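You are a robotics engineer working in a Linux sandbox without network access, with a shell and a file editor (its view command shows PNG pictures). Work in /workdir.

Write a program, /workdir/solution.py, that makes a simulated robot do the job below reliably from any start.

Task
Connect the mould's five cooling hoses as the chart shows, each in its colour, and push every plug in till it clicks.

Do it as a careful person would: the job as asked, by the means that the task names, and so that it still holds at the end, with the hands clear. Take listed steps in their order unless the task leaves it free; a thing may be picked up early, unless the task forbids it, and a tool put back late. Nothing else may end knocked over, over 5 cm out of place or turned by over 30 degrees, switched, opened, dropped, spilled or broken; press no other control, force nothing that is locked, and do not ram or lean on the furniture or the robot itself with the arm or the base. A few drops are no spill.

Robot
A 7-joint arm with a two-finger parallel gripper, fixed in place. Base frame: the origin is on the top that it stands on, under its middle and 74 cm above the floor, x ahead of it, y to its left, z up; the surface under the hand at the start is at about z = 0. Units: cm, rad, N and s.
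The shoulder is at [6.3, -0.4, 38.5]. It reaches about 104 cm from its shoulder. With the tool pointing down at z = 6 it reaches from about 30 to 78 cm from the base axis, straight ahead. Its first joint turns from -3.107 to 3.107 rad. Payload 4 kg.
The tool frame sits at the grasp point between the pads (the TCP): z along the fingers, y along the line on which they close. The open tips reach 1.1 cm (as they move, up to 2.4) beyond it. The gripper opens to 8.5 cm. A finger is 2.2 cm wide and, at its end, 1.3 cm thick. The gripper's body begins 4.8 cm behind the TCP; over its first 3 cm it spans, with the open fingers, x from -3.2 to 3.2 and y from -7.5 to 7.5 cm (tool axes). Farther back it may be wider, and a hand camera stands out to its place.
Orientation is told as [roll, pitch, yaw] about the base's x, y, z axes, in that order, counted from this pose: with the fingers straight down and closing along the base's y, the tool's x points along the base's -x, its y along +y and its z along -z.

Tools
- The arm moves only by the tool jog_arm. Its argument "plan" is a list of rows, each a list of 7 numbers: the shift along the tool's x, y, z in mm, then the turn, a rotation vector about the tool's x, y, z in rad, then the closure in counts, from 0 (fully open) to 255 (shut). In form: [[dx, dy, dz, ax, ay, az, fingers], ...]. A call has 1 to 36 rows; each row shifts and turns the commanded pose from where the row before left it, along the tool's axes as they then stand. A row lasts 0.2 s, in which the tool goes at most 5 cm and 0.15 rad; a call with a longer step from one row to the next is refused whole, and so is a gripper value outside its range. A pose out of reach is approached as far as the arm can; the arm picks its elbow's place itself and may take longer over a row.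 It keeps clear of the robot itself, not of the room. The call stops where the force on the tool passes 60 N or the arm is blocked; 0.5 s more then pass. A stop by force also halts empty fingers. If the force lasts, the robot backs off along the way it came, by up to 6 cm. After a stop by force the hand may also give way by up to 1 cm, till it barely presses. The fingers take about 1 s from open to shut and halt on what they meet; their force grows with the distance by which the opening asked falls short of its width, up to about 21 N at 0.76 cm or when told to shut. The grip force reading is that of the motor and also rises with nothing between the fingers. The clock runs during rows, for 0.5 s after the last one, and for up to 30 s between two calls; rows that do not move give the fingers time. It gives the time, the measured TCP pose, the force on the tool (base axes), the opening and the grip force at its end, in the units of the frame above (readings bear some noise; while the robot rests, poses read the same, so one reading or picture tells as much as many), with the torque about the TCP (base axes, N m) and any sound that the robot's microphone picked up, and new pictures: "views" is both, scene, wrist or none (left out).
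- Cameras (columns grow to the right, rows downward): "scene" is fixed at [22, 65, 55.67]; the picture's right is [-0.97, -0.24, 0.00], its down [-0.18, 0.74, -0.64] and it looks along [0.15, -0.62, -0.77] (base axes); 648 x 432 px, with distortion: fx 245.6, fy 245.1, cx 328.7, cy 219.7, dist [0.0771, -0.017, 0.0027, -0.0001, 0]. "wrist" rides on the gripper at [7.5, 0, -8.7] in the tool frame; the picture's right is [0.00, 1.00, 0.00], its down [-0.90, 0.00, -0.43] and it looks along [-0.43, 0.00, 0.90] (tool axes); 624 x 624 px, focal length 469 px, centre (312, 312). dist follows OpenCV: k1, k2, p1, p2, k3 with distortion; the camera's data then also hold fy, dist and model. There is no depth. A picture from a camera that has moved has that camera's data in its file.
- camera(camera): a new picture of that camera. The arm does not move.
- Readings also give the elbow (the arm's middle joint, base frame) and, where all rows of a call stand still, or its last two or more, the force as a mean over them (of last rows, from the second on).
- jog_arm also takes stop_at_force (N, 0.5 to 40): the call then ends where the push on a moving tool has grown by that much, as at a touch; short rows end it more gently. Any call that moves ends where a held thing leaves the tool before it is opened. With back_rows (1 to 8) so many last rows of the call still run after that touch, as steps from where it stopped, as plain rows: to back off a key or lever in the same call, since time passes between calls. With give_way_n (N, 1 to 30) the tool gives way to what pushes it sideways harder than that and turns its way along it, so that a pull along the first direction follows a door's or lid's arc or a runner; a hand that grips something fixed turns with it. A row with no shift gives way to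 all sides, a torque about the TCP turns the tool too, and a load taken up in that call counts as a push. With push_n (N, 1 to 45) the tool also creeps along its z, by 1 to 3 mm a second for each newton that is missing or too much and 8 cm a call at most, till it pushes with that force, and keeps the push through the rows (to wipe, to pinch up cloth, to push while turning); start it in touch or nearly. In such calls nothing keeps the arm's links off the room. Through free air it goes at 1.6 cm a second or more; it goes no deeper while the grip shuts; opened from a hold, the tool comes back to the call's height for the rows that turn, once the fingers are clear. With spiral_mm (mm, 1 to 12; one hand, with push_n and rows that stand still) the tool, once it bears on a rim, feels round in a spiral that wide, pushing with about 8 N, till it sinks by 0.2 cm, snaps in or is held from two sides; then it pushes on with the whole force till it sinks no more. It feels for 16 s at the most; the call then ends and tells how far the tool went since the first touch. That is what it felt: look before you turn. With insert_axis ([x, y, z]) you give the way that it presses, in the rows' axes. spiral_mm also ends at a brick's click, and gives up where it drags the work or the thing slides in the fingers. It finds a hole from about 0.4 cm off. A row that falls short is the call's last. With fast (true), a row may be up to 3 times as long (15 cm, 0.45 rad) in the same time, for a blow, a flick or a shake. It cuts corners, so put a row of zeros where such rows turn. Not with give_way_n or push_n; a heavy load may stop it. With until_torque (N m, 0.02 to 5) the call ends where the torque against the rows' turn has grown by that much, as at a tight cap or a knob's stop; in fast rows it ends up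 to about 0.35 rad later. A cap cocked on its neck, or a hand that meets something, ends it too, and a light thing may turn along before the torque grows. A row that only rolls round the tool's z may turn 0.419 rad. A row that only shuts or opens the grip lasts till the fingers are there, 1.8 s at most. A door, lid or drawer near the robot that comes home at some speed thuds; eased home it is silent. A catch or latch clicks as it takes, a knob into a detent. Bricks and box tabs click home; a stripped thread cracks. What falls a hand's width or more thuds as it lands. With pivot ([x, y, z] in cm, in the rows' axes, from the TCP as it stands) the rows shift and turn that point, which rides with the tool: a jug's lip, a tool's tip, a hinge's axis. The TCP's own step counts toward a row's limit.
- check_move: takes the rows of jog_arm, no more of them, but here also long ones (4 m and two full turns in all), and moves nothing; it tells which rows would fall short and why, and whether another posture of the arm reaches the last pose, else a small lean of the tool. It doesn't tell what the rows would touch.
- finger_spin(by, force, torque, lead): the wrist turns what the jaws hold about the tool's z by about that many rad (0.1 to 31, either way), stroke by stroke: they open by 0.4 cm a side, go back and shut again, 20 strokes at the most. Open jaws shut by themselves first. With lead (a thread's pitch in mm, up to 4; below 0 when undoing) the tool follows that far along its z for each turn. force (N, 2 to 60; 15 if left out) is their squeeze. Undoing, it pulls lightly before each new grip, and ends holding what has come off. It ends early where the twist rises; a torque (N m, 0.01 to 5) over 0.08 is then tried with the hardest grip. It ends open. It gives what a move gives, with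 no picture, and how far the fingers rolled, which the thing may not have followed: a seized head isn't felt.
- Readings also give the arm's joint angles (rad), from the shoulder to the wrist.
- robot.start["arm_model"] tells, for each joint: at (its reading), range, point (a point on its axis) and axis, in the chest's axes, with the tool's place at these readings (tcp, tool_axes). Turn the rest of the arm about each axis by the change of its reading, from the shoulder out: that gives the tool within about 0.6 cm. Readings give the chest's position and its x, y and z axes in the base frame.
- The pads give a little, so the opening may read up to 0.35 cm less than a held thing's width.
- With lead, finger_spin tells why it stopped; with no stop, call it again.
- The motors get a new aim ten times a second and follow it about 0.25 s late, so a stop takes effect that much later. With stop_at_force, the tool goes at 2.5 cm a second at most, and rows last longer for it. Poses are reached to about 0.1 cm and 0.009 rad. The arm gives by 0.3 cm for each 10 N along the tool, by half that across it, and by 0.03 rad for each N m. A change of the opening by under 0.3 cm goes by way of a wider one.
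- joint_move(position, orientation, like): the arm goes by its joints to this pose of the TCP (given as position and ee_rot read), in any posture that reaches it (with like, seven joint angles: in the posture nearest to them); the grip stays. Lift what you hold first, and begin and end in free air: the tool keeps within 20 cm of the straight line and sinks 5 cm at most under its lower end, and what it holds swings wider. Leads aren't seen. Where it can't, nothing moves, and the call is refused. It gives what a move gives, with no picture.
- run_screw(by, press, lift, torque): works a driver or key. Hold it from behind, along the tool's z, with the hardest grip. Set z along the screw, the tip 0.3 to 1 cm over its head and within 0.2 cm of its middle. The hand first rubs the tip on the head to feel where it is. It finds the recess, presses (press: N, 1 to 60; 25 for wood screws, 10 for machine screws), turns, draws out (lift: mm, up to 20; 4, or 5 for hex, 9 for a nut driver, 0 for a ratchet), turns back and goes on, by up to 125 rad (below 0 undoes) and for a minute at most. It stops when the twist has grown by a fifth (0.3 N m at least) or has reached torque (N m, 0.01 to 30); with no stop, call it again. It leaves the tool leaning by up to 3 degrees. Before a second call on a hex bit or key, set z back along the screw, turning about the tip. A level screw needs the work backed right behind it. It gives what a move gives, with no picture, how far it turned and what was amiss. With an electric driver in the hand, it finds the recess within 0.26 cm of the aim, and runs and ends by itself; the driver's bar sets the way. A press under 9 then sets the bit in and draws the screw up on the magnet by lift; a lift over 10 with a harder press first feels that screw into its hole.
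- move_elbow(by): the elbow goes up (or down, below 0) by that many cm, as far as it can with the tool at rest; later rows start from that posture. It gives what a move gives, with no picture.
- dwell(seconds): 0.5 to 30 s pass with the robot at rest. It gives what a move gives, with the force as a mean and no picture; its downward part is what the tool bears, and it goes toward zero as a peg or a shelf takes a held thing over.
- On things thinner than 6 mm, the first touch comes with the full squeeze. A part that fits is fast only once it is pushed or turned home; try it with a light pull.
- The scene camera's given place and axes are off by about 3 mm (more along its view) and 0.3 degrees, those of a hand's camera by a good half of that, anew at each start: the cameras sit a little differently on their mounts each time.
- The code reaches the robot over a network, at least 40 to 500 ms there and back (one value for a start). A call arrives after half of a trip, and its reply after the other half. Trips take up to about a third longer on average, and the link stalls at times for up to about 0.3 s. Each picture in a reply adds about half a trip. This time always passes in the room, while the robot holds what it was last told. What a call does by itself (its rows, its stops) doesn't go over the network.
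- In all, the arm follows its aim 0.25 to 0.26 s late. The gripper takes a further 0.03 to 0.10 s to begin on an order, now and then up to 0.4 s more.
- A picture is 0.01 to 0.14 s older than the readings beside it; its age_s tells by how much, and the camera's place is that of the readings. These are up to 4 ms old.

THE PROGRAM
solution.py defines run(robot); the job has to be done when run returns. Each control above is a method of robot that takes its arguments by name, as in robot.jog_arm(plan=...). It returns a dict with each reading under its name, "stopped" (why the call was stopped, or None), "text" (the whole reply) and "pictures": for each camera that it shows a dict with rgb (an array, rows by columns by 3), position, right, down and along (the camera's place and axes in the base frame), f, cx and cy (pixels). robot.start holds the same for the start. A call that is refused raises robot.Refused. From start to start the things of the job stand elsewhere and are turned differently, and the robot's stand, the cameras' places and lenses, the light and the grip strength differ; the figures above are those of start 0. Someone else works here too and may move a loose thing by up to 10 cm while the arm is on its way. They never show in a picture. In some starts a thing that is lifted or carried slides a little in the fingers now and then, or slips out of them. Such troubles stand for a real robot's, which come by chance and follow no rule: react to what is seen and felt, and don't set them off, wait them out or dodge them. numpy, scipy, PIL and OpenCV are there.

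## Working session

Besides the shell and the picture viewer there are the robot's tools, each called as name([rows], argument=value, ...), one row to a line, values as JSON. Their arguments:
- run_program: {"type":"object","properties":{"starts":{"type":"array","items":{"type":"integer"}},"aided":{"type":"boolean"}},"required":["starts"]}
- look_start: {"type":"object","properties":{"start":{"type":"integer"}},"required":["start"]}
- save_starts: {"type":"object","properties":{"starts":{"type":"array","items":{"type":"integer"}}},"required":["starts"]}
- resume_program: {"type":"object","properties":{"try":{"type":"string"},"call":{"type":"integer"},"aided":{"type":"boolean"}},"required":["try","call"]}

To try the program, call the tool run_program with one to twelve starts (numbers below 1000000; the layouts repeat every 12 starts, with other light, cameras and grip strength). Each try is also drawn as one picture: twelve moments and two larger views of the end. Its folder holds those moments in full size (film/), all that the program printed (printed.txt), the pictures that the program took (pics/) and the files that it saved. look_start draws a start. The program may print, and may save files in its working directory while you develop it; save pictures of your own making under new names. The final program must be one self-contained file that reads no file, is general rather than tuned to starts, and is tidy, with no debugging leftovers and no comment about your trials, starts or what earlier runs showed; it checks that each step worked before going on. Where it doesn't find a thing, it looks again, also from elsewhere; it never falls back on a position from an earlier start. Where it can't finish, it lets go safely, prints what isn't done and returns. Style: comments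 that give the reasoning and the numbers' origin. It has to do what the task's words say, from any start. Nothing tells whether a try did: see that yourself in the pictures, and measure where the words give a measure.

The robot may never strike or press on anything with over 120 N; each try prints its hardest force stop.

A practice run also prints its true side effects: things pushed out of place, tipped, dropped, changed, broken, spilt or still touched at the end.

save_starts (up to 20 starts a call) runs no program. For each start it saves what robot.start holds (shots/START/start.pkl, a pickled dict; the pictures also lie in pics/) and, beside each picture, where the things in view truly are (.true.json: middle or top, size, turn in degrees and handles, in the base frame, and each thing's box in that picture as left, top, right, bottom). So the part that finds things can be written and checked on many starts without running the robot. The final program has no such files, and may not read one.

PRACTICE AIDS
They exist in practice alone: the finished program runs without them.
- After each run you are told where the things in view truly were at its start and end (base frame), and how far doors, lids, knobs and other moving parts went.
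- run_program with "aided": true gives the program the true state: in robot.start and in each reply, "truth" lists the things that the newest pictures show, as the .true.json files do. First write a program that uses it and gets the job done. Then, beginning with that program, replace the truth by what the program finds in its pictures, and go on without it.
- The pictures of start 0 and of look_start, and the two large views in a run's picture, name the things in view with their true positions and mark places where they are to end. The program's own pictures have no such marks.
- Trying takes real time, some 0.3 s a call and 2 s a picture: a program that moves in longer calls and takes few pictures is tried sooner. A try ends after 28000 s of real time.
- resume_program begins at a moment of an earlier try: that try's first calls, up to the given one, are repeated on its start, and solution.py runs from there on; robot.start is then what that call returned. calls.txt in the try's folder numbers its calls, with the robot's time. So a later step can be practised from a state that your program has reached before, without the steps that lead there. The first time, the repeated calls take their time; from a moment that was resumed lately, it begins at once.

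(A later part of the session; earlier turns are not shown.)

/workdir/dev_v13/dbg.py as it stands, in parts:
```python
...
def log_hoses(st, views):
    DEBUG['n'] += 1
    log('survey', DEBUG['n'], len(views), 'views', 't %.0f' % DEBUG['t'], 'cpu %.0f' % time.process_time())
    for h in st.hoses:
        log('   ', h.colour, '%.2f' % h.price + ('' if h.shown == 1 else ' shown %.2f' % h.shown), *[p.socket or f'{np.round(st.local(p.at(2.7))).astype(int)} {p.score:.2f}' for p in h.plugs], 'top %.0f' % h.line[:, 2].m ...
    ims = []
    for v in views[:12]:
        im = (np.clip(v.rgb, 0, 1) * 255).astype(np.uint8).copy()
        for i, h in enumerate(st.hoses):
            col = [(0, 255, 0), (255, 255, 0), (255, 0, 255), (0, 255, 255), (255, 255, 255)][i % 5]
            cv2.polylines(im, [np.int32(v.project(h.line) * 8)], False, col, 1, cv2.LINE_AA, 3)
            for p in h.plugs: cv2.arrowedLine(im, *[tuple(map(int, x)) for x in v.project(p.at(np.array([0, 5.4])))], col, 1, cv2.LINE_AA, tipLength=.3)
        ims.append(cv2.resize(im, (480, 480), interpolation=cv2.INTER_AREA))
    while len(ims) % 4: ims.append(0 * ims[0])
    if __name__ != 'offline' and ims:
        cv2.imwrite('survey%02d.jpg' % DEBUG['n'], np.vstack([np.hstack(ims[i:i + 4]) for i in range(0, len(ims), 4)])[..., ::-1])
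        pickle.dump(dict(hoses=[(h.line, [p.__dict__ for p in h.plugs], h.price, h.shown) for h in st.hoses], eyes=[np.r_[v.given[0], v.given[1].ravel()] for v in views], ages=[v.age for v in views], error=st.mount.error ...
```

run_program(starts=[205,206,216,217,218,219,221,222,223,224,227,229])

```text
start 205: the program ran to its end; ended at 1412 s after 596 calls; force stops 0; side effects: none; picture: runs/060_start205/film.png
truly, at the start (base frame, cm): blue hose middle [23.8, 63.5, 0.5]; hose plug middle [42.3, 77.8, 0.8], turned -151.0 degrees; hose plug middle [5.2, 49.3, 0.8], turned -151.0 degrees; red hose middle [15.7, 47.2, 1.0]; hose plug middle [25.4, 72.5, 1.0], turned -101.0 degrees; hose plug middle [0.8, 24.4, 0.8], turned 46.0 degrees; blue hose middle [19.8, 58.1, 0.8]; hose plug middle [32.3, 78.0, 0.8], turned 38.0 degrees; hose plug middle [6.1, 39.2, 0.8], turned 47.0 degrees; black hose middle [26.1, 48.1, 0.5]; hose plug middle [36.1, 60.0, 0.8], turned 113.0 degrees; hose plug middle [15.9, 36.4, 0.8], turned 47.0 degrees; red hose middle [21.1, 48.5, 0.7]; hose plug middle [41.6, 66.7, 0.8], turned 47.0 degrees; hose plug middle [-0.9, 32.0, 0.8], turned 39.0 degrees
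truly, at the end (base frame, cm): blue hose middle [32.2, 36.6, 21.8]; hose plug middle [40.5, 45.1, 11.6], turned -180.0 degrees; hose plug middle [24.5, 29.0, 9.1], turned -30.0 degrees; red hose middle [30.7, 37.9, 22.4]; hose plug middle [44.0, 48.6, 11.6], turned 30.0 degrees; hose plug middle [16.6, 29.0, 9.1], turned -103.0 degrees; blue hose middle [28.9, 37.5, 21.7]; hose plug middle [32.3, 44.8, 11.6], turned 15.0 degrees; hose plug middle [20.5, 32.9, 9.1], turned 151.0 degrees; black hose middle [38.4, 51.1, 20.1]; hose plug middle [36.5, 49.1, 11.6], turned -33.0 degrees; hose plug middle [40.1, 52.5, 11.6], turned -179.0 degrees; red hose middle [29.7, 31.6, 23.9]; hose plug middle [36.3, 40.8, 11.6], turned 70.0 degrees; hose plug middle [20.5, 25.0, 9.1], turned 150.0 degrees

start 206: the program ran to its end; ended at 1099 s after 526 calls; force stops 0; side effects: none; picture: runs/060_start206/film.png
truly, at the start (base frame, cm): blue hose middle [52.5, 45.8, 0.5]; hose plug middle [76.0, 46.8, 0.8], turned 178.0 degrees; hose plug middle [29.0, 45.2, 0.8], turned -167.0 degrees; red hose middle [56.5, 37.5, 0.5]; hose plug middle [83.6, 32.7, 0.8], turned 67.0 degrees; hose plug middle [29.3, 40.2, 0.8], turned 21.0 degrees; blue hose middle [45.4, 34.9, 0.7]; hose plug middle [68.5, 38.9, 0.8], turned -175.0 degrees; hose plug middle [22.3, 31.1, 0.8], turned -14.0 degrees; black hose middle [47.2, 29.4, 0.5]; hose plug middle [62.7, 29.3, 0.8], turned 0.0 degrees; hose plug middle [31.7, 29.4, 0.8], turned 1.0 degrees; red hose middle [55.9, 32.5, 0.7]; hose plug middle [83.3, 30.8, 0.8], turned 80.0 degrees; hose plug middle [28.7, 36.1, 0.8], turned 169.0 degrees
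truly, at the end (base frame, cm): blue hose middle [45.7, 23.7, 22.3]; hose plug middle [54.5, 23.8, 11.6], turned 39.0 degrees; hose plug middle [37.8, 23.8, 9.1], turned 106.0 degrees; red hose middle [48.3, 20.6, 22.2]; hose plug middle [65.5, 18.2, 11.6], turned -75.0 degrees; hose plug middle [32.2, 23.8, 9.1], turned -30.0 degrees; blue hose middle [48.6, 18.4, 21.8]; hose plug middle [60.5, 18.2, 11.6], turned -90.0 degrees; hose plug middle [37.8, 18.2, 9.1], turned 19.0 degrees; black hose middle [62.8, 24.3, 20.1]; hose plug middle [60.5, 23.8, 11.6], turned 125.0 degrees; hose plug middle [65.5, 23.8, 11.6], turned -44.0 degrees; red hose middle [43.3, 18.9, 24.0]; hose plug middle [32.2, 18.2, 9.1], turned 30.0 degrees; hose plug middle [54.5, 18.2, 11.6], turned 121.0 degrees

start 216: the program ran to its end; ended at 1225 s after 539 calls; force stops 0; side effects: none; picture: runs/060_start216/film.png
truly, at the start (base frame, cm): blue hose middle [38.4, 35.4, 0.8]; hose plug middle [61.6, 36.7, 0.8], turned 137.0 degrees; hose plug middle [16.4, 28.3, 1.5], turned -86.0 degrees; red hose middle [34.2, 33.9, 0.5]; hose plug middle [61.7, 32.8, 0.8], turned 160.0 degrees; hose plug middle [6.9, 36.7, 0.8], turned 174.0 degrees; blue hose middle [31.4, 28.6, 0.5]; hose plug middle [54.9, 28.8, 0.8], turned 7.0 degrees; hose plug middle [7.9, 28.9, 0.8], turned -7.0 degrees; black hose middle [36.4, 19.0, 0.5]; hose plug middle [51.9, 18.6, 0.8], turned 5.0 degrees; hose plug middle [20.9, 20.1, 0.8], turned -5.0 degrees; red hose middle [40.8, 21.1, 0.5]; hose plug middle [68.2, 17.8, 0.8], turned 143.0 degrees; hose plug middle [13.5, 24.3, 0.8], turned 180.0 degrees; hose chart middle [62.0, -6.5, 13.3], turned 178.0 degrees
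truly, at the end (base frame, cm): blue hose middle [38.2, 7.8, 21.8]; hose plug middle [50.5, 8.2, 11.6], turned -120.0 degrees; hose plug middle [27.8, 8.2, 9.1], turned 35.0 degrees; red hose middle [32.5, 8.7, 24.0]; hose plug middle [44.5, 8.2, 11.6], turned -106.0 degrees; hose plug middle [22.2, 8.3, 9.1], turned 30.0 degrees; blue hose middle [35.6, 12.7, 22.3]; hose plug middle [44.5, 13.8, 11.6], turned -105.0 degrees; hose plug middle [27.8, 13.9, 9.1], turned 104.0 degrees; black hose middle [53.2, 14.1, 20.1]; hose plug middle [50.5, 13.8, 11.6], turned 9.0 degrees; hose plug middle [55.5, 13.8, 11.6], turned 76.0 degrees; red hose middle [38.4, 12.0, 22.2]; hose plug middle [55.5, 8.2, 11.6], turned -91.0 degrees; hose plug middle [22.2, 13.8, 9.1], turned 35.0 degrees

start 217: the program ran to its end; ended at 1171 s after 548 calls; force stops 0; side effects: none; picture: runs/060_start217/film.png
truly, at the start (base frame, cm): blue hose middle [23.8, 63.5, 0.5]; hose plug middle [42.3, 77.8, 0.8], turned -151.0 degrees; hose plug middle [5.2, 49.3, 0.8], turned -151.0 degrees; red hose middle [15.7, 47.2, 1.0]; hose plug middle [25.4, 72.5, 1.0], turned -101.0 degrees; hose plug middle [0.8, 24.4, 0.8], turned 46.0 degrees; blue hose middle [19.8, 58.1, 0.8]; hose plug middle [32.3, 78.0, 0.8], turned 38.0 degrees; hose plug middle [6.1, 39.2, 0.8], turned 47.0 degrees; black hose middle [26.1, 48.1, 0.5]; hose plug middle [36.1, 60.0, 0.8], turned 113.0 degrees; hose plug middle [15.9, 36.4, 0.8], turned 47.0 degrees; red hose middle [21.1, 48.5, 0.7]; hose plug middle [41.6, 66.7, 0.8], turned 47.0 degrees; hose plug middle [-0.9, 32.0, 0.8], turned 39.0 degrees
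truly, at the end (base frame, cm): blue hose middle [26.4, 38.4, 22.4]; hose plug middle [32.3, 44.8, 11.6], turned 9.0 degrees; hose plug middle [20.5, 33.0, 9.1], turned 154.0 degrees; red hose middle [30.3, 38.1, 22.4]; hose plug middle [44.0, 48.6, 11.6], turned -121.0 degrees; hose plug middle [16.6, 29.0, 9.1], turned -90.0 degrees; blue hose middle [32.2, 37.2, 21.7]; hose plug middle [40.5, 45.1, 11.6], turned 71.0 degrees; hose plug middle [24.5, 29.0, 9.1], turned 154.0 degrees; black hose middle [38.5, 50.8, 20.1]; hose plug middle [36.5, 49.0, 11.6], turned -60.0 degrees; hose plug middle [40.1, 52.5, 11.6], turned -178.0 degrees; red hose middle [28.6, 32.4, 24.0]; hose plug middle [36.3, 40.8, 11.6], turned 71.0 degrees; hose plug middle [20.5, 25.0, 9.1], turned 147.0 degrees

start 218: the program ran to its end; ended at 1095 s after 542 calls; force stops 0; side effects: none; picture: runs/060_start218/film.png
truly, at the start (base frame, cm): blue hose middle [52.5, 45.8, 0.5]; hose plug middle [76.0, 46.8, 0.8], turned 178.0 degrees; hose plug middle [29.0, 45.2, 0.8], turned -167.0 degrees; red hose middle [56.5, 37.5, 0.5]; hose plug middle [83.6, 32.7, 0.8], turned 67.0 degrees; hose plug middle [29.3, 40.2, 0.8], turned 21.0 degrees; blue hose middle [45.4, 34.9, 0.7]; hose plug middle [68.5, 38.9, 0.8], turned -175.0 degrees; hose plug middle [22.3, 31.1, 0.8], turned -14.0 degrees; black hose middle [47.2, 29.4, 0.5]; hose plug middle [62.7, 29.3, 0.8], turned 0.0 degrees; hose plug middle [31.7, 29.4, 0.8], turned 1.0 degrees; red hose middle [55.9, 32.5, 0.7]; hose plug middle [83.3, 30.8, 0.8], turned 80.0 degrees; hose plug middle [28.7, 36.1, 0.8], turned 169.0 degrees; hose chart middle [89.0, 4.8, 13.3], turned -162.0 degrees
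truly, at the end (base frame, cm): blue hose middle [45.8, 23.4, 22.3]; hose plug middle [54.5, 23.8, 11.6], turned -16.0 degrees; hose plug middle [37.8, 23.8, 9.1], turned 106.0 degrees; red hose middle [48.3, 20.8, 22.2]; hose plug middle [65.5, 18.2, 11.6], turned -76.0 degrees; hose plug middle [32.2, 23.8, 9.1], turned -30.0 degrees; blue hose middle [48.8, 18.3, 21.8]; hose plug middle [60.5, 18.3, 11.6], turned 38.0 degrees; hose plug middle [37.8, 18.2, 9.1], turned 105.0 degrees; black hose middle [62.7, 24.3, 20.1]; hose plug middle [60.5, 23.9, 11.6], turned 124.0 degrees; hose plug middle [65.5, 23.7, 11.6], turned -45.0 degrees; red hose middle [43.6, 19.3, 24.0]; hose plug middle [32.2, 18.2, 9.1], turned -30.0 degrees; hose plug middle [54.5, 18.2, 11.6], turned 121.0 degrees

start 219: the program ran to its end; ended at 1561 s after 637 calls; force stops 0; side effects: none; picture: runs/060_start219/film.png
truly, at the start (base frame, cm): blue hose middle [28.1, 44.4, 0.5]; hose plug middle [44.6, 61.1, 0.8], turned -139.0 degrees; hose plug middle [11.3, 27.9, 0.8], turned -124.0 degrees; red hose middle [39.0, 48.6, 0.5]; hose plug middle [59.1, 67.5, 0.8], turned -151.0 degrees; hose plug middle [18.6, 30.2, 0.8], turned -135.0 degrees; blue hose middle [38.0, 29.4, 0.5]; hose plug middle [55.4, 45.2, 0.8], turned 58.0 degrees; hose plug middle [20.3, 13.9, 0.8], turned -87.0 degrees; black hose middle [46.3, 38.2, 1.0]; hose plug middle [54.8, 51.1, 0.8], turned 50.0 degrees; hose plug middle [36.4, 26.3, 0.9], turned -132.0 degrees; red hose middle [45.4, 43.7, 0.5]; hose plug middle [63.8, 64.1, 0.8], turned 123.0 degrees; hose plug middle [26.4, 23.8, 0.8], turned 61.0 degrees
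truly, at the end (base frame, cm): blue hose middle [49.7, 25.9, 21.7]; hose plug middle [58.2, 34.4, 11.6], turned -61.0 degrees; hose plug middle [42.1, 18.4, 9.1], turned 60.0 degrees; red hose middle [45.1, 23.4, 23.9]; hose plug middle [38.2, 14.4, 9.1], turned 75.0 degrees; hose plug middle [54.0, 30.2, 11.6], turned -179.0 degrees; blue hose middle [44.1, 27.6, 22.4]; hose plug middle [50.0, 34.1, 11.6], turned -5.0 degrees; hose plug middle [38.2, 22.3, 9.1], turned 150.0 degrees; black hose middle [55.4, 40.4, 20.1]; hose plug middle [54.2, 38.4, 11.6], turned -173.0 degrees; hose plug middle [57.8, 41.9, 11.6], turned 1.0 degrees; red hose middle [47.8, 27.6, 22.3]; hose plug middle [61.7, 38.0, 11.6], turned -45.0 degrees; hose plug middle [34.2, 18.4, 9.1], turned 76.0 degrees
Looking again: the plug has slid in the fingers.

start 221: the program ran to its end; ended at 1249 s after 551 calls; force stops 0; side effects: none; picture: runs/060_start221/film.png
truly, at the start (base frame, cm): blue hose middle [26.7, 48.5, 0.5]; hose plug middle [43.1, 65.3, 0.8], turned -139.0 degrees; hose plug middle [10.0, 32.0, 0.8], turned -124.0 degrees; red hose middle [35.0, 39.4, 1.0]; hose plug middle [49.5, 62.7, 0.8], turned 52.0 degrees; hose plug middle [18.7, 17.4, 0.8], turned 48.0 degrees; blue hose middle [40.5, 42.3, 0.7]; hose plug middle [59.3, 56.1, 0.8], turned 87.0 degrees; hose plug middle [19.3, 32.6, 0.8], turned 18.0 degrees; black hose middle [41.0, 39.2, 1.0]; hose plug middle [51.2, 51.0, 0.8], turned 142.0 degrees; hose plug middle [30.8, 27.6, 0.8], turned -44.0 degrees; red hose middle [37.4, 41.2, 0.5]; hose plug middle [56.3, 61.0, 0.8], turned 87.0 degrees; hose plug middle [16.1, 23.9, 0.8], turned 28.0 degrees
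truly, at the end (base frame, cm): blue hose middle [42.8, 25.8, 21.8]; hose plug middle [51.1, 34.4, 11.6], turned -61.0 degrees; hose plug middle [35.0, 18.4, 9.1], turned 109.0 degrees; red hose middle [38.9, 21.9, 24.0]; hose plug middle [46.9, 30.2, 11.6], turned 74.0 degrees; hose plug middle [31.1, 14.4, 9.1], turned 136.0 degrees; blue hose middle [36.2, 28.6, 22.3]; hose plug middle [31.1, 22.4, 9.1], turned 78.0 degrees; hose plug middle [42.9, 34.1, 11.6], turned 135.0 degrees; black hose middle [48.4, 40.4, 20.1]; hose plug middle [47.1, 38.4, 11.6], turned -173.0 degrees; hose plug middle [50.7, 41.9, 11.6], turned 4.0 degrees; red hose middle [40.9, 27.4, 22.4]; hose plug middle [54.7, 38.0, 11.6], turned -121.0 degrees; hose plug middle [27.1, 18.4, 9.1], turned 138.0 degrees

start 222: the program ran to its end; ended at 1413 s after 586 calls; force stops 0; side effects: none; picture: runs/060_start222/film.png
truly, at the start (base frame, cm): blue hose middle [13.8, 48.6, 0.5]; hose plug middle [29.7, 65.9, 0.8], turned -137.0 degrees; hose plug middle [-2.4, 31.5, 0.8], turned -121.0 degrees; red hose middle [12.8, 43.4, 0.5]; hose plug middle [31.9, 63.2, 0.8], turned -150.0 degrees; hose plug middle [-6.7, 24.0, 0.8], turned -132.0 degrees; blue hose middle [17.0, 42.4, 0.5]; hose plug middle [33.5, 59.2, 0.8], turned 62.0 degrees; hose plug middle [0.2, 25.9, 0.8], turned -117.0 degrees; black hose middle [22.4, 41.2, 1.0]; hose plug middle [34.7, 50.4, 0.8], turned 37.0 degrees; hose plug middle [8.4, 34.7, 1.4], turned 137.0 degrees; red hose middle [24.8, 44.4, 0.5]; hose plug middle [42.5, 65.4, 0.8], turned -163.0 degrees; hose plug middle [7.0, 23.4, 0.8], turned -116.0 degrees
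truly, at the end (base frame, cm): blue hose middle [32.5, 29.8, 21.7]; hose plug middle [40.5, 38.0, 11.6], turned 44.0 degrees; hose plug middle [24.5, 21.9, 9.1], turned 150.0 degrees; red hose middle [27.8, 25.7, 24.0]; hose plug middle [36.3, 33.7, 11.6], turned -75.0 degrees; hose plug middle [20.5, 18.0, 9.1], turned -41.0 degrees; blue hose middle [27.7, 29.2, 21.9]; hose plug middle [32.4, 37.7, 11.6], turned -61.0 degrees; hose plug middle [20.5, 25.9, 9.1], turned 152.0 degrees; black hose middle [38.2, 44.8, 20.0]; hose plug middle [36.5, 41.9, 11.6], turned 28.0 degrees; hose plug middle [40.1, 45.4, 11.6], turned -171.0 degrees; red hose middle [30.4, 30.7, 22.4]; hose plug middle [44.0, 41.5, 11.6], turned -106.0 degrees; hose plug middle [16.6, 22.0, 9.1], turned -91.0 degrees

start 223: the program ran to its end; ended at 1564 s after 637 calls; force stops 0; side effects: none; picture: runs/060_start223/film.png
truly, at the start (base frame, cm): blue hose middle [23.3, 64.5, 0.5]; hose plug middle [40.4, 80.6, 0.8], turned -142.0 degrees; hose plug middle [5.9, 48.7, 0.8], turned -122.0 degrees; red hose middle [18.7, 47.5, 0.9]; hose plug middle [41.6, 61.4, 1.1], turned 170.0 degrees; hose plug middle [0.0, 27.7, 0.8], turned -42.0 degrees; blue hose middle [20.5, 51.3, 0.8]; hose plug middle [37.6, 67.2, 0.8], turned 64.0 degrees; hose plug middle [1.5, 37.7, 0.8], turned 61.0 degrees; black hose middle [26.5, 47.5, 0.5]; hose plug middle [37.0, 58.8, 0.8], turned -89.0 degrees; hose plug middle [15.7, 36.3, 0.8], turned 46.0 degrees; red hose middle [23.8, 47.9, 0.5]; hose plug middle [41.3, 69.2, 0.8], turned 93.0 degrees; hose plug middle [6.0, 26.9, 0.8], turned 11.0 degrees
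truly, at the end (base frame, cm): blue hose middle [36.2, 40.1, 21.8]; hose plug middle [44.0, 48.6, 11.6], turned 14.0 degrees; hose plug middle [28.0, 32.5, 9.1], turned 166.0 degrees; red hose middle [32.1, 36.1, 24.1]; hose plug middle [39.8, 44.3, 11.6], turned 15.0 degrees; hose plug middle [24.0, 28.6, 9.1], turned -90.0 degrees; blue hose middle [30.3, 41.5, 22.4]; hose plug middle [35.9, 48.3, 11.6], turned -99.0 degrees; hose plug middle [24.0, 36.5, 9.1], turned -106.0 degrees; black hose middle [41.6, 54.6, 20.0]; hose plug middle [40.1, 52.6, 11.6], turned 112.0 degrees; hose plug middle [43.7, 56.0, 11.6], turned 60.0 degrees; red hose middle [34.2, 41.8, 22.3]; hose plug middle [47.5, 52.1, 11.6], turned 29.0 degrees; hose plug middle [20.1, 32.5, 9.1], turned 150.0 degrees

start 224: the program ran to its end; ended at 1382 s after 582 calls; force stops 0; side effects: none; picture: runs/060_start224/film.png
truly, at the start (base frame, cm): blue hose middle [53.8, -23.6, 0.5]; hose plug middle [69.4, -40.8, 0.8], turned 123.0 degrees; hose plug middle [39.9, -4.7, 0.8], turned 125.0 degrees; red hose middle [42.0, -13.3, 0.7]; hose plug middle [64.9, -27.7, 0.8], turned 157.0 degrees; hose plug middle [23.5, 6.6, 0.8], turned -157.0 degrees; blue hose middle [36.6, -13.9, 0.5]; hose plug middle [54.4, -29.4, 0.8], turned 134.0 degrees; hose plug middle [19.1, 1.8, 0.8], turned 151.0 degrees; black hose middle [36.9, -22.8, 0.9]; hose plug middle [46.1, -35.2, 0.8], turned -59.0 degrees; hose plug middle [26.9, -10.9, 0.9], turned 133.0 degrees; red hose middle [36.7, -21.1, 0.5]; hose plug middle [57.4, -38.9, 0.8], turned 119.0 degrees; hose plug middle [14.6, -4.9, 0.8], turned 173.0 degrees
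truly, at the end (base frame, cm): blue hose middle [29.3, -32.2, 21.8]; hose plug middle [38.0, -40.5, 11.6], turned -166.0 degrees; hose plug middle [21.9, -24.4, 9.1], turned 46.0 degrees; red hose middle [24.9, -27.9, 24.0]; hose plug middle [33.7, -36.3, 11.6], turned -165.0 degrees; hose plug middle [18.0, -20.5, 9.1], turned -30.0 degrees; blue hose middle [31.4, -25.9, 22.3]; hose plug middle [37.7, -32.3, 11.6], turned -90.0 degrees; hose plug middle [25.9, -20.5, 9.1], turned -17.0 degrees; black hose middle [44.1, -38.4, 20.1]; hose plug middle [42.0, -36.5, 11.6], turned -108.0 degrees; hose plug middle [45.5, -40.1, 11.6], turned 90.0 degrees; red hose middle [30.9, -30.8, 22.3]; hose plug middle [41.5, -44.1, 11.6], turned -138.0 degrees; hose plug middle [21.9, -16.6, 9.1], turned 105.0 degrees

start 227: the program ran to its end; ended at 1460 s after 586 calls; force stops 0; side effects: none; picture: runs/060_start227/film.png
truly, at the start (base frame, cm): blue hose middle [56.6, -10.0, 0.5]; hose plug middle [33.0, -10.0, 0.8], turned -4.0 degrees; hose plug middle [80.1, -10.4, 0.8], turned 10.0 degrees; red hose middle [52.4, 3.2, 0.5]; hose plug middle [24.9, 3.4, 0.8], turned -25.0 degrees; hose plug middle [79.8, 3.8, 0.8], turned -3.0 degrees; blue hose middle [46.1, 7.3, 5.9]; hose plug middle [41.9, 25.7, 2.4], turned -147.0 degrees; hose plug middle [60.5, -7.6, 0.9], turned 57.0 degrees; black hose middle [53.4, 6.4, 0.5]; hose plug middle [37.9, 7.1, 0.8], turned 179.0 degrees; hose plug middle [68.9, 5.5, 0.8], turned 176.0 degrees; red hose middle [45.3, -1.2, 0.5]; hose plug middle [18.6, -6.8, 0.8], turned 2.0 degrees; hose plug middle [72.6, 0.2, 0.8], turned 4.0 degrees; hose chart middle [37.5, 36.7, 13.3], turned 5.0 degrees
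truly, at the end (base frame, cm): blue hose middle [56.2, 17.5, 21.7]; hose plug middle [44.5, 16.8, 11.6], turned 139.0 degrees; hose plug middle [67.2, 16.8, 9.1], turned -75.0 degrees; red hose middle [62.5, 16.8, 24.0]; hose plug middle [50.5, 16.8, 11.6], turned 72.0 degrees; hose plug middle [72.8, 16.8, 9.1], turned -149.0 degrees; blue hose middle [59.6, 11.3, 22.4]; hose plug middle [50.5, 11.2, 11.6], turned -46.0 degrees; hose plug middle [67.2, 11.2, 9.1], turned -38.0 degrees; black hose middle [41.6, 11.3, 20.2]; hose plug middle [39.5, 11.2, 11.6], turned 148.0 degrees; hose plug middle [44.5, 11.2, 11.6], turned -75.0 degrees; red hose middle [56.3, 14.3, 22.3]; hose plug middle [39.5, 16.7, 11.6], turned 149.0 degrees; hose plug middle [72.8, 11.2, 9.1], turned -91.0 degrees
Looking again: the fingers didn't close on what they were to take.

start 229: the program ran to its end; ended at 1024 s after 397 calls; force stops 0; side effects: hs red hose4 a on the floor; hs red hose4 b on the floor; picture: runs/060_start229/film.png
truly, at the start (base frame, cm): blue hose middle [23.8, 63.5, 0.5]; hose plug middle [42.3, 77.8, 0.8], turned -151.0 degrees; hose plug middle [5.2, 49.3, 0.8], turned -151.0 degrees; red hose middle [15.7, 47.2, 1.0]; hose plug middle [25.4, 72.5, 1.0], turned -101.0 degrees; hose plug middle [0.8, 24.4, 0.8], turned 46.0 degrees; blue hose middle [19.8, 58.1, 0.8]; hose plug middle [32.3, 78.0, 0.8], turned 38.0 degrees; hose plug middle [6.1, 39.2, 0.8], turned 47.0 degrees; black hose middle [26.1, 48.1, 0.5]; hose plug middle [36.1, 60.0, 0.8], turned 113.0 degrees; hose plug middle [15.9, 36.4, 0.8], turned 47.0 degrees; red hose middle [21.1, 48.5, 0.7]; hose plug middle [41.6, 66.7, 0.8], turned 47.0 degrees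; hose plug middle [-0.9, 32.0, 0.8], turned 39.0 degrees; hose chart middle [63.1, 45.4, 13.3], turned -122.0 degrees
truly, at the end (base frame, cm): blue hose middle [32.4, 36.7, 21.8]; hose plug middle [40.5, 45.1, 11.6], turned 2.0 degrees; hose plug middle [24.5, 29.0, 9.1], turned 150.0 degrees; red hose middle [29.0, 32.3, 24.1]; hose plug middle [36.3, 40.8, 11.6], turned 9.0 degrees; hose plug middle [20.5, 25.0, 9.1], turned 165.0 degrees; blue hose middle [23.4, 52.7, 0.5]; hose plug middle [34.9, 72.2, 0.8], turned 77.0 degrees; hose plug middle [5.2, 38.7, 0.8], turned 25.0 degrees; black hose middle [25.7, 48.8, 0.5]; hose plug middle [37.2, 59.1, 0.8], turned 39.0 degrees; hose plug middle [15.9, 36.9, 0.8], turned 70.0 degrees; red hose middle [12.0, 68.1, -73.4]; hose plug middle [-6.2, 77.8, -73.2], turned -177.0 degrees; hose chart middle [63.1, 45.4, 13.3], turned -122.0 degrees
Looking again: the next hose isn't to be seen.
Looking again: the next hose isn't to be seen.
Giving up: the next hose isn't to be seen.
Not done: the red hose from C to 2.
Not done: the blue hose from A to 6.
Not done: the black hose from 4 to 1.
```

```bash
cd /workdir; cp final_v7.py solution.py; grep -v "^  prove\|^  push\|^  poke\|^  pull\|^  at grip\|^  held\|^  close" runs/060_start229/log.txt | cut -c1-200 | head -120; ls runs/060_start229 | tr '\n' ' '; python3 /tmp/sh.py 060 | sort -k2,3 | sed "s/'//g; s/\[ /[/g" | cut -c1-200; sed -n 13,25p dev/dbg.py
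```

```text
sighting 0.69 [37.98 46.31  0.77]
calibrate 42 42 rms 0.36 err [-0.03  0.2  -0.07] [ 0.72  3.54 -2.24] dz -0.01
survey 1 7 views t 63 cpu 11
    red 0.15 [-42  11   1] 0.85 [ 9 27  1] 0.89 top 2
    red 0.15 [-38  17   1] 0.79 [17 12  1] 0.91 top 1 under red@-19
    blue 0.23 [-21  25   1] 0.82 [25 19  1] 0.73 top 1 under red@1 under blue@1
    blue 0.25 [18 26  1] 0.67 [-28  17   1] 0.79 top 1 under red@1 under blue@1
    black 0.21 [-23   8   1] 0.73 [ 8 11  1] 0.77 top 1
CONNECT red 0 D price 3.1 risk 0.8 lean 35
  opening 1.45
  side 120 fall 39
  scene 1 t 126
  leave [-26.36   9.38  20.58] [-10.02  13.75  34.63] False
  scene 2 t 144
survey 2 4 views t 175 cpu 23
    red 0.15 D [ 7 27  1] 0.89 top 16 under red@-7
    red 0.14 [17 12  1] 0.90 [-37  17   1] 0.87 top 5
    blue 0.16 [-21  25   1] 0.84 [25 19  1] 0.86 top 1 under blue@1
    blue 0.20 [-28  17   1] 0.81 [18 26  1] 0.86 top 1
    black 0.26 [ 8 11  1] 0.81 [-23   8   1] 0.67 top 1
  shift red price 5.1 7.4 up 3.3 = 9.6 turn 10 rise 12 [-12.34  10.22   9.9 ] -> [-12.61   6.27  11.16]
  shift red price 2.9 1.1 up 0.0 = 4.6 turn 7 rise 36 [-31.49  16.29   2.72] -> [-39.85  17.     3.01] haul 33 [39.7 -0.  35.7] tilt 0.35
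  shift red price 2.9 1.4 up 0.0 = 4.1 turn 7 rise 36 [-31.49  16.29   2.72] -> [-25.85  14.     3.01] haul 33 [36.9 -0.  40.9] tilt 0.70
  shift red price 3.2 1.4 up 0.0 = 4.0 turn 7 rise 36 [-31.49  16.29   2.72] -> [-32.85  14.     3.01] haul 33 [36.9 -0.  44.9] tilt 0.70
SHIFT red
  opening 0.65
  scene 3 t 253
  scene 4 t 255
  leave [-29.82  14.07   9.53] [-27.51  22.74  29.5 ] False
survey 3 4 views t 318 cpu 38
    red 0.17 D [ 7 27  1] 0.90 top 17 under red@1
    red 0.15 [15 18  1] 0.91 [-39  14   1] 0.85 top 3
    blue 0.25 [-21  25   1] 0.85 [25 19  1] 0.79 top 1 under red@6 under blue@0
    blue 0.30 [-28  17   1] 0.83 [18 26  1] 0.73 top 2
    black 0.28 [-23   8   1] 0.57 [ 8 11  1] 0.79 top 1
  shift red price 3.7 6.7 up 2.7 = 7.6 turn 17 rise 10 [-11.95  10.22  11.81] -> [-11.81   4.59  11.18]
  shift red price 2.9 1.5 up 0.0 = 4.1 turn 10 rise 36 [-33.06  14.57   2.73] -> [-25.85  14.     3.01] haul 33 [36.9 -0.  40.9] tilt 0.70
  shift red price 3.1 1.5 up 0.0 = 3.9 turn 10 rise 36 [-33.06  14.57   2.73] -> [-32.85  14.     3.01] haul 33 [36.9  0.  44.9] tilt 0.70
SHIFT red
  opening 0.64
  scene 5 t 397
  scene 6 t 399
  leave [-29.78  14.     9.37] [-27.47  22.69  29.42] False
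survey 4 4 views t 462 cpu 51
    red 0.17 D [ 6 27  1] 0.89 top 17 under red@0
    red 0.16 [-39  14   1] 0.85 [15 18  1] 0.90 top 4
    blue 0.33 [-28  17   1] 0.85 [18 26  1] 0.68 top 1 under red@-5
    blue 0.25 [-21  25   1] 0.83 [25 19  1] 0.78 top 1 under red@5 under blue@1
    black 0.26 [ 8 11  1] 0.77 [-23   8   1] 0.59 top 1
  shift red price 3.7 6.8 up 2.8 = 7.7 turn 17 rise 9 [-12.31  10.91  12.1 ] -> [-11.65   4.44  11.19]
SHIFT red
  opening 0.57
  leave [-8.28  6.46 16.95] [-16.87   4.    36.95] False
survey 5 4 views t 550 cpu 59
    red 0.15 [14 18  1] 0.90 [-39  14   1] 0.87 top 2
    red 0.21 D [ 1 24  1] 0.78 top 19 under red@0
    blue 0.35 [-28  17   1] 0.85 [18 26  1] 0.75 top 1 under red@-13 under red@2
    blue 0.32 [25 19  1] 0.78 [-21  25   1] 0.85 top 1 under red@9 under red@0 under blue@1
    black 0.23 [-23   8   1] 0.70 [ 8 11  1] 0.78 top 1
CONNECT red 1 5 price 1.5 risk 0.3 lean 35
  opening 1.49
  side 90 fall 180
  scene 7 t 607
  leave [-3.67 12.17 23.36] [ 0.62 -4.15 37.42] False
  scene 8 t 625
HEARD thud at 628.9
HEARD thud, thud at 630.6
survey 6 4 views t 651 cpu 65
    red 0.39 D 5 top 31
    blue 0.15 [-28  18   1] 0.83 [18 26  1] 0.85 top 1
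    blue 0.17 [-21  25   1] 0.82 [25 19  1] 0.85 top 1 under blue@-1
    black 0.23 [ 8 10  1] 0.80 [-23   9   1] 0.68 top 1
survey 7 7 views t 672 cpu 71
    red 0.22 D 5 top 32
    blue 0.16 [-28  18   1] 0.82 [18 26  1] 0.86 top 1 under blue@-2
    blue 0.16 [-21  25   1] 0.82 [25 19  1] 0.87 top 1
    black 0.23 [ 8 10  1] 0.81 [-23   9   1] 0.68 top 1
CONNECT blue 0 B price -1.1 risk -1.1 lean 45
  opening 1.49
  side 105 fall 26
  scene 9 t 740
  leave [-31.1   11.03  16.85] [-14.66  15.42  31.08] False
  scene 10 t 758
survey 8 4 views t 786 cpu 81
    red 0.40 5 D top 32
    blue 0.20 [-29  18   1] 0.81 [16 20  1] 0.87 top 1
    blue 0.18 B [ 7 17  1] 0.78 top 18
    black 0.24 [-23   9   1] 0.68 [ 8 10  1] 0.78 top 1
survey 9 7 views t 806 cpu 85
    red 0.22 D 5 top 32
    blue 0.19 [16 20  1] 0.88 [-29  18   1] 0.82 top 1
    blue 0.22 B [ 7 17  1] 0.74 top 18
    black 0.26 [-23   9   1] 0.68 [ 8 10  1] 0.79 top 1
CONNECT blue 1 3 price 4.1 risk 2.8 lean 45
  opening 1.49
  side 90 fall 180
  scene 11 t 866
  leave [-2.14 13.48 19.41] [-4.46  4.79 39.45] False
  scene 12 t 884
survey 10 4 views t 909 cpu 91
    red 0.44 D 5 top 31
    blue 0.29 3 B top 27
    blue 0.15 [-29  18   1] 0.83 [16 20  1] 0.87 top 1
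    black 0.22 [ 8 10  1] 0.80 [-23   9   1] 0.69 top 1
survey 11 7 views t 929 cpu 95
    red 0.26 D 5 top 32
    blue 0.25 3 B top 28
    blue 0.16 [-29  18   1] 0.82 [16 20  1] 0.87 top 1
    black 0.21 [ 8 10  1] 0.81 [-23   9   1] 0.69 top 1
TROUBLE the next hose isn't to be seen
  scene 13 t 929
survey 12 4 views t 954 cpu 99
    red 0.48 D 5 top 32
    blue 0.33 B 3 top 27
    blue 0.16 [-29  18   1] 0.82 [16 20  1] 0.86 top 1
    black 0.23 [-23   9   1] 0.68 [ 8 10  1] 0.81 top 1
survey 13 7 views t 974 cpu 104
    red 0.27 D 5 top 32
    blue 0.27 B 3 top 28
    blue 0.16 [-29  18   1] 0.83 [16 20  1] 0.86 top 1
calls.txt close01.pkl close03.pkl close05.pkl close07.pkl film film.png held02.pkl held04.pkl held06.pkl held08.pkl log.txt pics printed.txt scene01.jpg scene02.jpg scene03.jpg scene04.jpg scene05.jpg scene06.jpg scene07.jpg scene08.jpg scene09.jpg scene10.jpg scene11.jpg scene12.jpg scene13.jpg scene14.jpg solution.py survey01.jpg survey01.pkl survey02.jpg survey02.pkl survey03.jpg survey03.pkl survey04.jpg survey04.pkl survey05.jpg survey05.pkl survey06.jpg survey06.pkl survey07.jpg survey07.pkl survey08.jpg survey08.pkl survey09.jpg survey09.pkl survey10.jpg survey10.pkl survey11.jpg survey11.pkl survey12.jpg survey12.pkl survey13.jpg survey13.pkl survey14.jpg survey14.pkl 060 L0 black [[2 8 1] [-29 9 1]] | turn 31 rise 5 [-12 7 2] -> [-10 16 3] | [[-26 21 1] [4 20 1]]
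060 L1 black [[8 11 1] [-23 8 1]] | turn 22 rise 5 [-12 8 2] -> [-9 17 3. ] | [[-20 17 1] [10 10 1]]
060 L1 black [[-23 9 1] [8 11 1]] | turn 5 rise 5 [-13 9 2] -> [-17 17 2] | [[4 13 1] [-26 18 1]]
060 L1 blue [[18 26 1] [-28 17 1], [-22 25 1] [25 19 1]] | turn 9 rise 36 [-14 24 2] -> [-34 14. 3] haul 4 [30 -0. 38] tilt 0.35 | [[-29 17 1] [17 22 1], [5 20 1] [-42 14 1]]
060 L1 red [[9 27 1] [-42 11 1]] | turn 6 rise 36 [-33 11 2] -> [-22 14. 3] haul 31 [33 0. 37] tilt 0.70 | [[-31 11 1] [23 9 1]]
060 L1 red [[-42 11 1] [9 27 1]] | turn 10 rise 36 [-33 11 2] -> [-22 14. 3] haul 5 [33 0. 41] tilt 0.70 | [[-32 14 1] [23 21 1]]
060 L11 black [[-24 8 1] [7 7 1]] | turn 6 rise 5 [-13 7 2] -> [-16 18 2] | [[3 11 1] [-26 19 1]]
060 L11 blue [[-15 22 1] [3 -12 2]] | turn 7 rise 5 [-7 18 2] -> [-33 20. 3] haul 5 [32. 0. 47] tilt 0.00 | [[4 -11 3] [-15 22 1]]
060 L11 blue [[12 24 1] [-35 24 1], [4 -11 3] [-15 22 1]] | turn 2 rise 5 [-10 19 2] -> [-35 20. 3] haul 28 [35. 0. 50] tilt 0.00 | [[-42 20 1] [5 21 1], [-35 25 1] [11 24 1]]
060 L2 black [[-28 8 1] [3 8 1]] | turn 0 rise 5 [-13 8 2] -> [-11 17. 3. ] | [[-26 15 1] [4 13 1]]
060 L2 black [[3 8 1] [-28 8 1]] | turn 0 rise 5 [-13 8 2] -> [-11 16 3. ] | [[4 14 1] [-26 15 1]]
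060 L3 black [[6 10 1] [-25 7 1]] | turn 31 rise 5 [-13 7 2] -> [-14 13 3] | [[4 17 1] [-26 13 1]]
060 L3 blue [[6 7 1] [-41 9 1]] | turn 3 rise 36 [-35 9 2] -> [-28 17. 3] haul 28 [29 -0. 37] tilt 0.70 | [[-35 17 1] [12 14 1]]
060 L5 black [[12 9 1] [-19 7 1]] | turn 4 rise 26 [-14 6 2] -> [-14 20. 2] haul 17 [18 -0. 26] tilt 0.00 | [[-20 20 1] [11 20 1]]
060 L5 red [[-32 14 1] [23 12 1]] | turn 4 rise 36 [17 11 2] -> [17 14. 3] haul 33 [-42 0. 50] tilt 0.00 | [[-31 13 1] [24 14 1]]
060 L6 red [[-34 11 1] [21 14 1]] | turn 2 rise 36 [17 14 2] -> [19 14. 3] haul 34 [-41 0. 49] tilt 0.35 | [[24 13 1] [-19 16 3]]
060 L7 black [[3 9 1] [-28 9 1]] | turn 36 rise 5 [-13 8 2] -> [-11 13 3] | [[-26 13 1] [4 12 1]]
060 L7 blue [[-37 20 1] [9 15 1]] | turn 9 rise 36 [-30 18 2] -> [-27 20. 3] haul 4 [27 -0. 35] tilt 0.70 | [[-35 20 1] [12 19 1]]
060 L8 black [[-24 9 1] [7 6 1]] | turn 33 rise 5 [-13 8 2] -> [-16 17 3] | [[-27 18 1] [3 9 1]]
060 L8 red [[-41 6 1] [13 12 1]] | turn 5 rise 36 [4 13 2] -> [0 17. 3] haul 31 [-39 0. 47] tilt 0.00 | [[10 18 1] [-45 18 1]]
def log_scene(job):
    if __name__ == 'offline': return
    DEBUG['s'] = DEBUG.get('s', 0) + 1
    cv2.imwrite('scene%02d.jpg' % DEBUG['s'], job.arm.robot.camera(camera='scene')['pictures']['scene']['rgb'][..., ::-1]); log('  scene', DEBUG['s'], 't %.0f' % DEBUG['t'])
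def _true(job):
    r = job.arm.robot.camera(camera='wrist') if 'truth' in job.arm.robot.start else {}
    T = r.get('truth', []); out = []
    C = [np.array(x['centre']) for x in T if x['name'] == 'hose plug']
    E = [np.array(e) for t in T if t['name'].endswith(' hose') for e in t['corners']]
    for c in C:
        e = min(E, key=lambda e: abs(norm(c - e) - 2.5)) if E else c
        out.append((c, unit(c - e)))
    return out
```

```bash
cd /workdir/runs/060_start229; python3 - <<'E'
import cv2,numpy as np
ims=[]
for i in range(1,9):
    im=cv2.imread('scene%02d.jpg'%i); im=cv2.resize(im[110:330,150:500],None,fx=1.5,fy=1.5,interpolation=cv2.INTER_CUBIC); cv2.putText(im,str(i),(5,25),0,1,(0,255,255),2); ims.append(im)
ims.append(0*ims[0])
cv2.imwrite('/workdir/v/a.png',np.vstack([np.hstack(ims[i:i+3]) for i in (0,3,6)]))
a=[cv2.imread('survey%02d.jpg'%i) for i in (1,2,5)]; print([x.shape for x in a])
w=min(x.shape[1] for x in a); cv2.imwrite('/workdir/v/b.png',np.vstack([x[:,:w] for x in a]))
E
cd /workdir; grep -n "def lying_on" -A42 dev/p4_plug.py; for s in 205 217; do grep "^survey\|^CONNECT\|^SHIFT\|^    " runs/060_start$s/log.txt | head -34 | cut -c1-120; done
```

```text
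[(960, 1920, 3), (480, 1920, 3), (480, 1920, 3)]
371:def lying_on(views, hose, other):
372-    """The points at which another hose lies on this one."""
373-    line, points = resample(hose.spine(), 0.3), resample(other.spine(), 0.3)
374-    apart, index = cKDTree(points[:, :2]).query(line[:, :2])
375-    near = np.flatnonzero(apart < HOSE_RADIUS)
376-    for some in np.split(near, np.flatnonzero(np.diff(near) > 8) + 1) if len(near) else ():
377-        mine, its = line[some], points[index[some]]
378-        # A crossing shows the upper hose's colour. Of twins only the traced heights tell, which
379-        # are good to about 0.3 cm, so a crossing that may be either way counts.
380-        shown = share(views, other.colour, its) - share(views, hose.colour, mine)
381-        if np.mean(its[:, 2] - mine[:, 2] + 3 * shown * (other.colour != hose.colour)) > -0.2:
382-            yield mine.mean(0)
383-
384-
385-def find_hoses(views, room, sockets, home, before):
386-    """All hoses that the pictures show; home names the sockets that have their plugs."""
387-    def gain(choice):
388-        """The worth of a set of hoses: no two may share a plug, or much of their way."""
389-        total = sum(0.6 + 0.3 * hose.seated - hose.price for hose in choice)
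390-        for one, other in itertools.combinations(choice, 2):
391-            if any(norm(a.at(2.7) - b.at(2.7)) < 1.1 for a in one.plugs for b in other.plugs):
392-                return -1.0
393-            total -= 0.4 * np.mean(cKDTree(resample(one.line, 0.3)).query(other.line)[0] < 0.5)
394-        return total
395-
396-    def names(plugs):
397-        return {plug.socket for plug in plugs if plug.socket}
398-
399-    plugs, hoses = loose_plugs(views, np.array(list(sockets.values()))), []
400-    for colour in COLOURS:
401-        lines = [[seated(colour, name, sockets) for name in line[1:] if name in home]
402-                 for line in CHART if line[0] == colour]
403-        ends = [line[0] for line in lines if len(line) == 1]
404-        wanted = sum(2 - len(line) for line in lines)
405-        ends += [plug for plug in plugs if plug.colour == colour][:wanted + bool(wanted)]
406-        options = [seen_again(views, hose) for hose in before if hose.colour == colour
407-                   and (hose.plain or hose.seated == 2) and names(hose.plugs) in map(names, lines)]
408-        for line in lines:
409-            if len(line) == 2:
410-                options += [guessed(line), *hose_options(views, room, line[0], line[1:], True),
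411-                            *hose_options(views, room, line[1], line[:1], True)]
412-        for plug in ends:
413-            partners = [end for end in ends if end is not plug and not (end.socket and plug.socket)]
survey 1 7 views t 59 cpu 12
    red 0.13 [-42  11   1] 0.88 [ 9 27  1] 0.91 top 2 under red@-20
    red 0.14 [-38  17   1] 0.81 [17 12  1] 0.90 top 2
    blue 0.23 [-21  25   1] 0.82 [25 19  1] 0.70 top 1 under red@1 under blue@1
    blue 0.25 [-28  17   1] 0.81 [18 26  1] 0.65 top 2 under red@2
    black 0.22 [ 8 11  1] 0.79 [-23   8   1] 0.70 top 1
CONNECT red 0 D price 2.1 risk 0.2 lean 45
survey 2 4 views t 159 cpu 24
    red 0.13 D [13 14  1] 0.89 top 18
    red 0.15 [-42  11   1] 0.90 [ 9 27  1] 0.88 top 2
    blue 0.21 [-28  17   1] 0.84 [18 26  1] 0.86 top 1 under red@2
    blue 0.20 [-21  25   1] 0.82 [25 19  1] 0.77 top 1 under red@1 under blue@0
    black 0.35 [-23   8   1] 0.68 [ 8 11  1] 0.40 top 1
CONNECT red 1 5 price 2.4 risk 1.3 lean 25
survey 3 4 views t 262 cpu 32
    red 0.34 D 5 top 32
    red 0.13 [ 9 27  1] 0.89 [-42  11   1] 0.89 top 2
    blue 0.17 [25 19  1] 0.86 [-21  25   1] 0.82 top 1 under red@1 under blue@0
    blue 0.20 [-28  17   1] 0.81 [18 26  1] 0.85 top 1 under red@2
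    black 0.23 [-23   8   1] 0.68 [ 8 11  1] 0.82 top 1
SHIFT red
survey 4 4 views t 394 cpu 46
    red 0.43 D 5 top 31
    red 0.12 [-31  11   1] 0.85 [23  9  1] 0.90 top 1
    blue 0.17 [18 26  1] 0.85 [-28  17   1] 0.84 top 1 under blue@2
    blue 0.17 [-22  25   1] 0.84 [25 19  1] 0.78 top 1 under blue@2
    black 0.32 [ 8 11  1] 0.76 [-23   8   1] 0.61 top 1 under red@-3
SHIFT blue
survey 5 4 views t 522 cpu 62
    red 0.48 D 5 top 31
    red 0.12 [-31  11   1] 0.86 [24  9  1] 0.91 top 1
    blue 0.18 [-29  17   1] 0.84 [17 22  1] 0.89 top 1 under blue@-12
    blue 0.20 [ 5 20  1] 0.77 [-42  14   1] 0.82 top 2
    black 0.31 [ 8 11  1] 0.78 [-23   8   1] 0.64 top 1 under red@-3
survey 1 7 views t 52 cpu 11
    red 0.13 [-42  11   1] 0.88 [ 9 27  1] 0.89 top 2 under red@-20
    red 0.13 [-38  17   1] 0.86 [17 12  1] 0.90 top 1
    blue 0.22 [-21  25   1] 0.86 [25 19  1] 0.69 top 1 under red@2 under blue@1
    blue 0.20 [-28  17   1] 0.83 [18 26  1] 0.80 top 1 under red@2
    black 0.21 [ 8 11  1] 0.78 [-23   8   1] 0.73 top 1
CONNECT red 0 D price 2.1 risk 0.2 lean 45
survey 2 4 views t 145 cpu 24
    red 0.14 [-42  11   1] 0.91 [ 9 27  1] 0.89 top 2
    red 0.14 D [13 14  1] 0.90 top 18
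    blue 0.18 [-28  17   1] 0.89 [18 26  1] 0.87 top 2 under red@2
    blue 0.17 [-21  25   1] 0.86 [25 19  1] 0.77 top 1 under red@1 under blue@0
    black 0.33 [ 8 11  1] 0.61 [-23   8   1] 0.69 top 1
CONNECT red 1 5 price 3.6 risk 2.3 lean 25
survey 3 4 views t 239 cpu 31
    red 0.35 D 5 top 32
    red 0.13 [-42  11   1] 0.91 [ 9 27  1] 0.88 top 2
    blue 0.16 [-21  25   1] 0.87 [25 19  1] 0.87 top 1 under red@1 under blue@1
    blue 0.19 [-28  17   1] 0.83 [18 26  1] 0.87 top 1 under red@2
    black 0.20 [ 8 11  1] 0.84 [-23   8   1] 0.69 top 1
SHIFT red
survey 4 4 views t 365 cpu 44
    red 0.32 D 5 top 32
    red 0.16 [-32  14   1] 0.90 [23 21  1] 0.76 top 1
    blue 0.20 [-28  17   1] 0.89 [18 26  1] 0.71 top 1
    blue 0.22 [25 18  1] 0.82 [-21  25   1] 0.86 top 1 under red@14 under blue@2
    black 0.21 [-23   8   1] 0.69 [ 8 11  1] 0.81 top 1
CONNECT blue 0 B price -0.2 risk -0.7 lean 45
survey 5 4 views t 458 cpu 53
    red 0.47 D 5 top 32
    red 0.18 [-32  14   1] 0.86 [23 21  1] 0.77 top 1
    blue 0.19 [25 18  1] 0.82 [-21  25   1] 0.86 top 1 under red@14
    blue 0.21 B [ 6 21  1] 0.72 top 17
    black 0.24 [-23   8   1] 0.69 [ 8 11  1] 0.81 top 1
```

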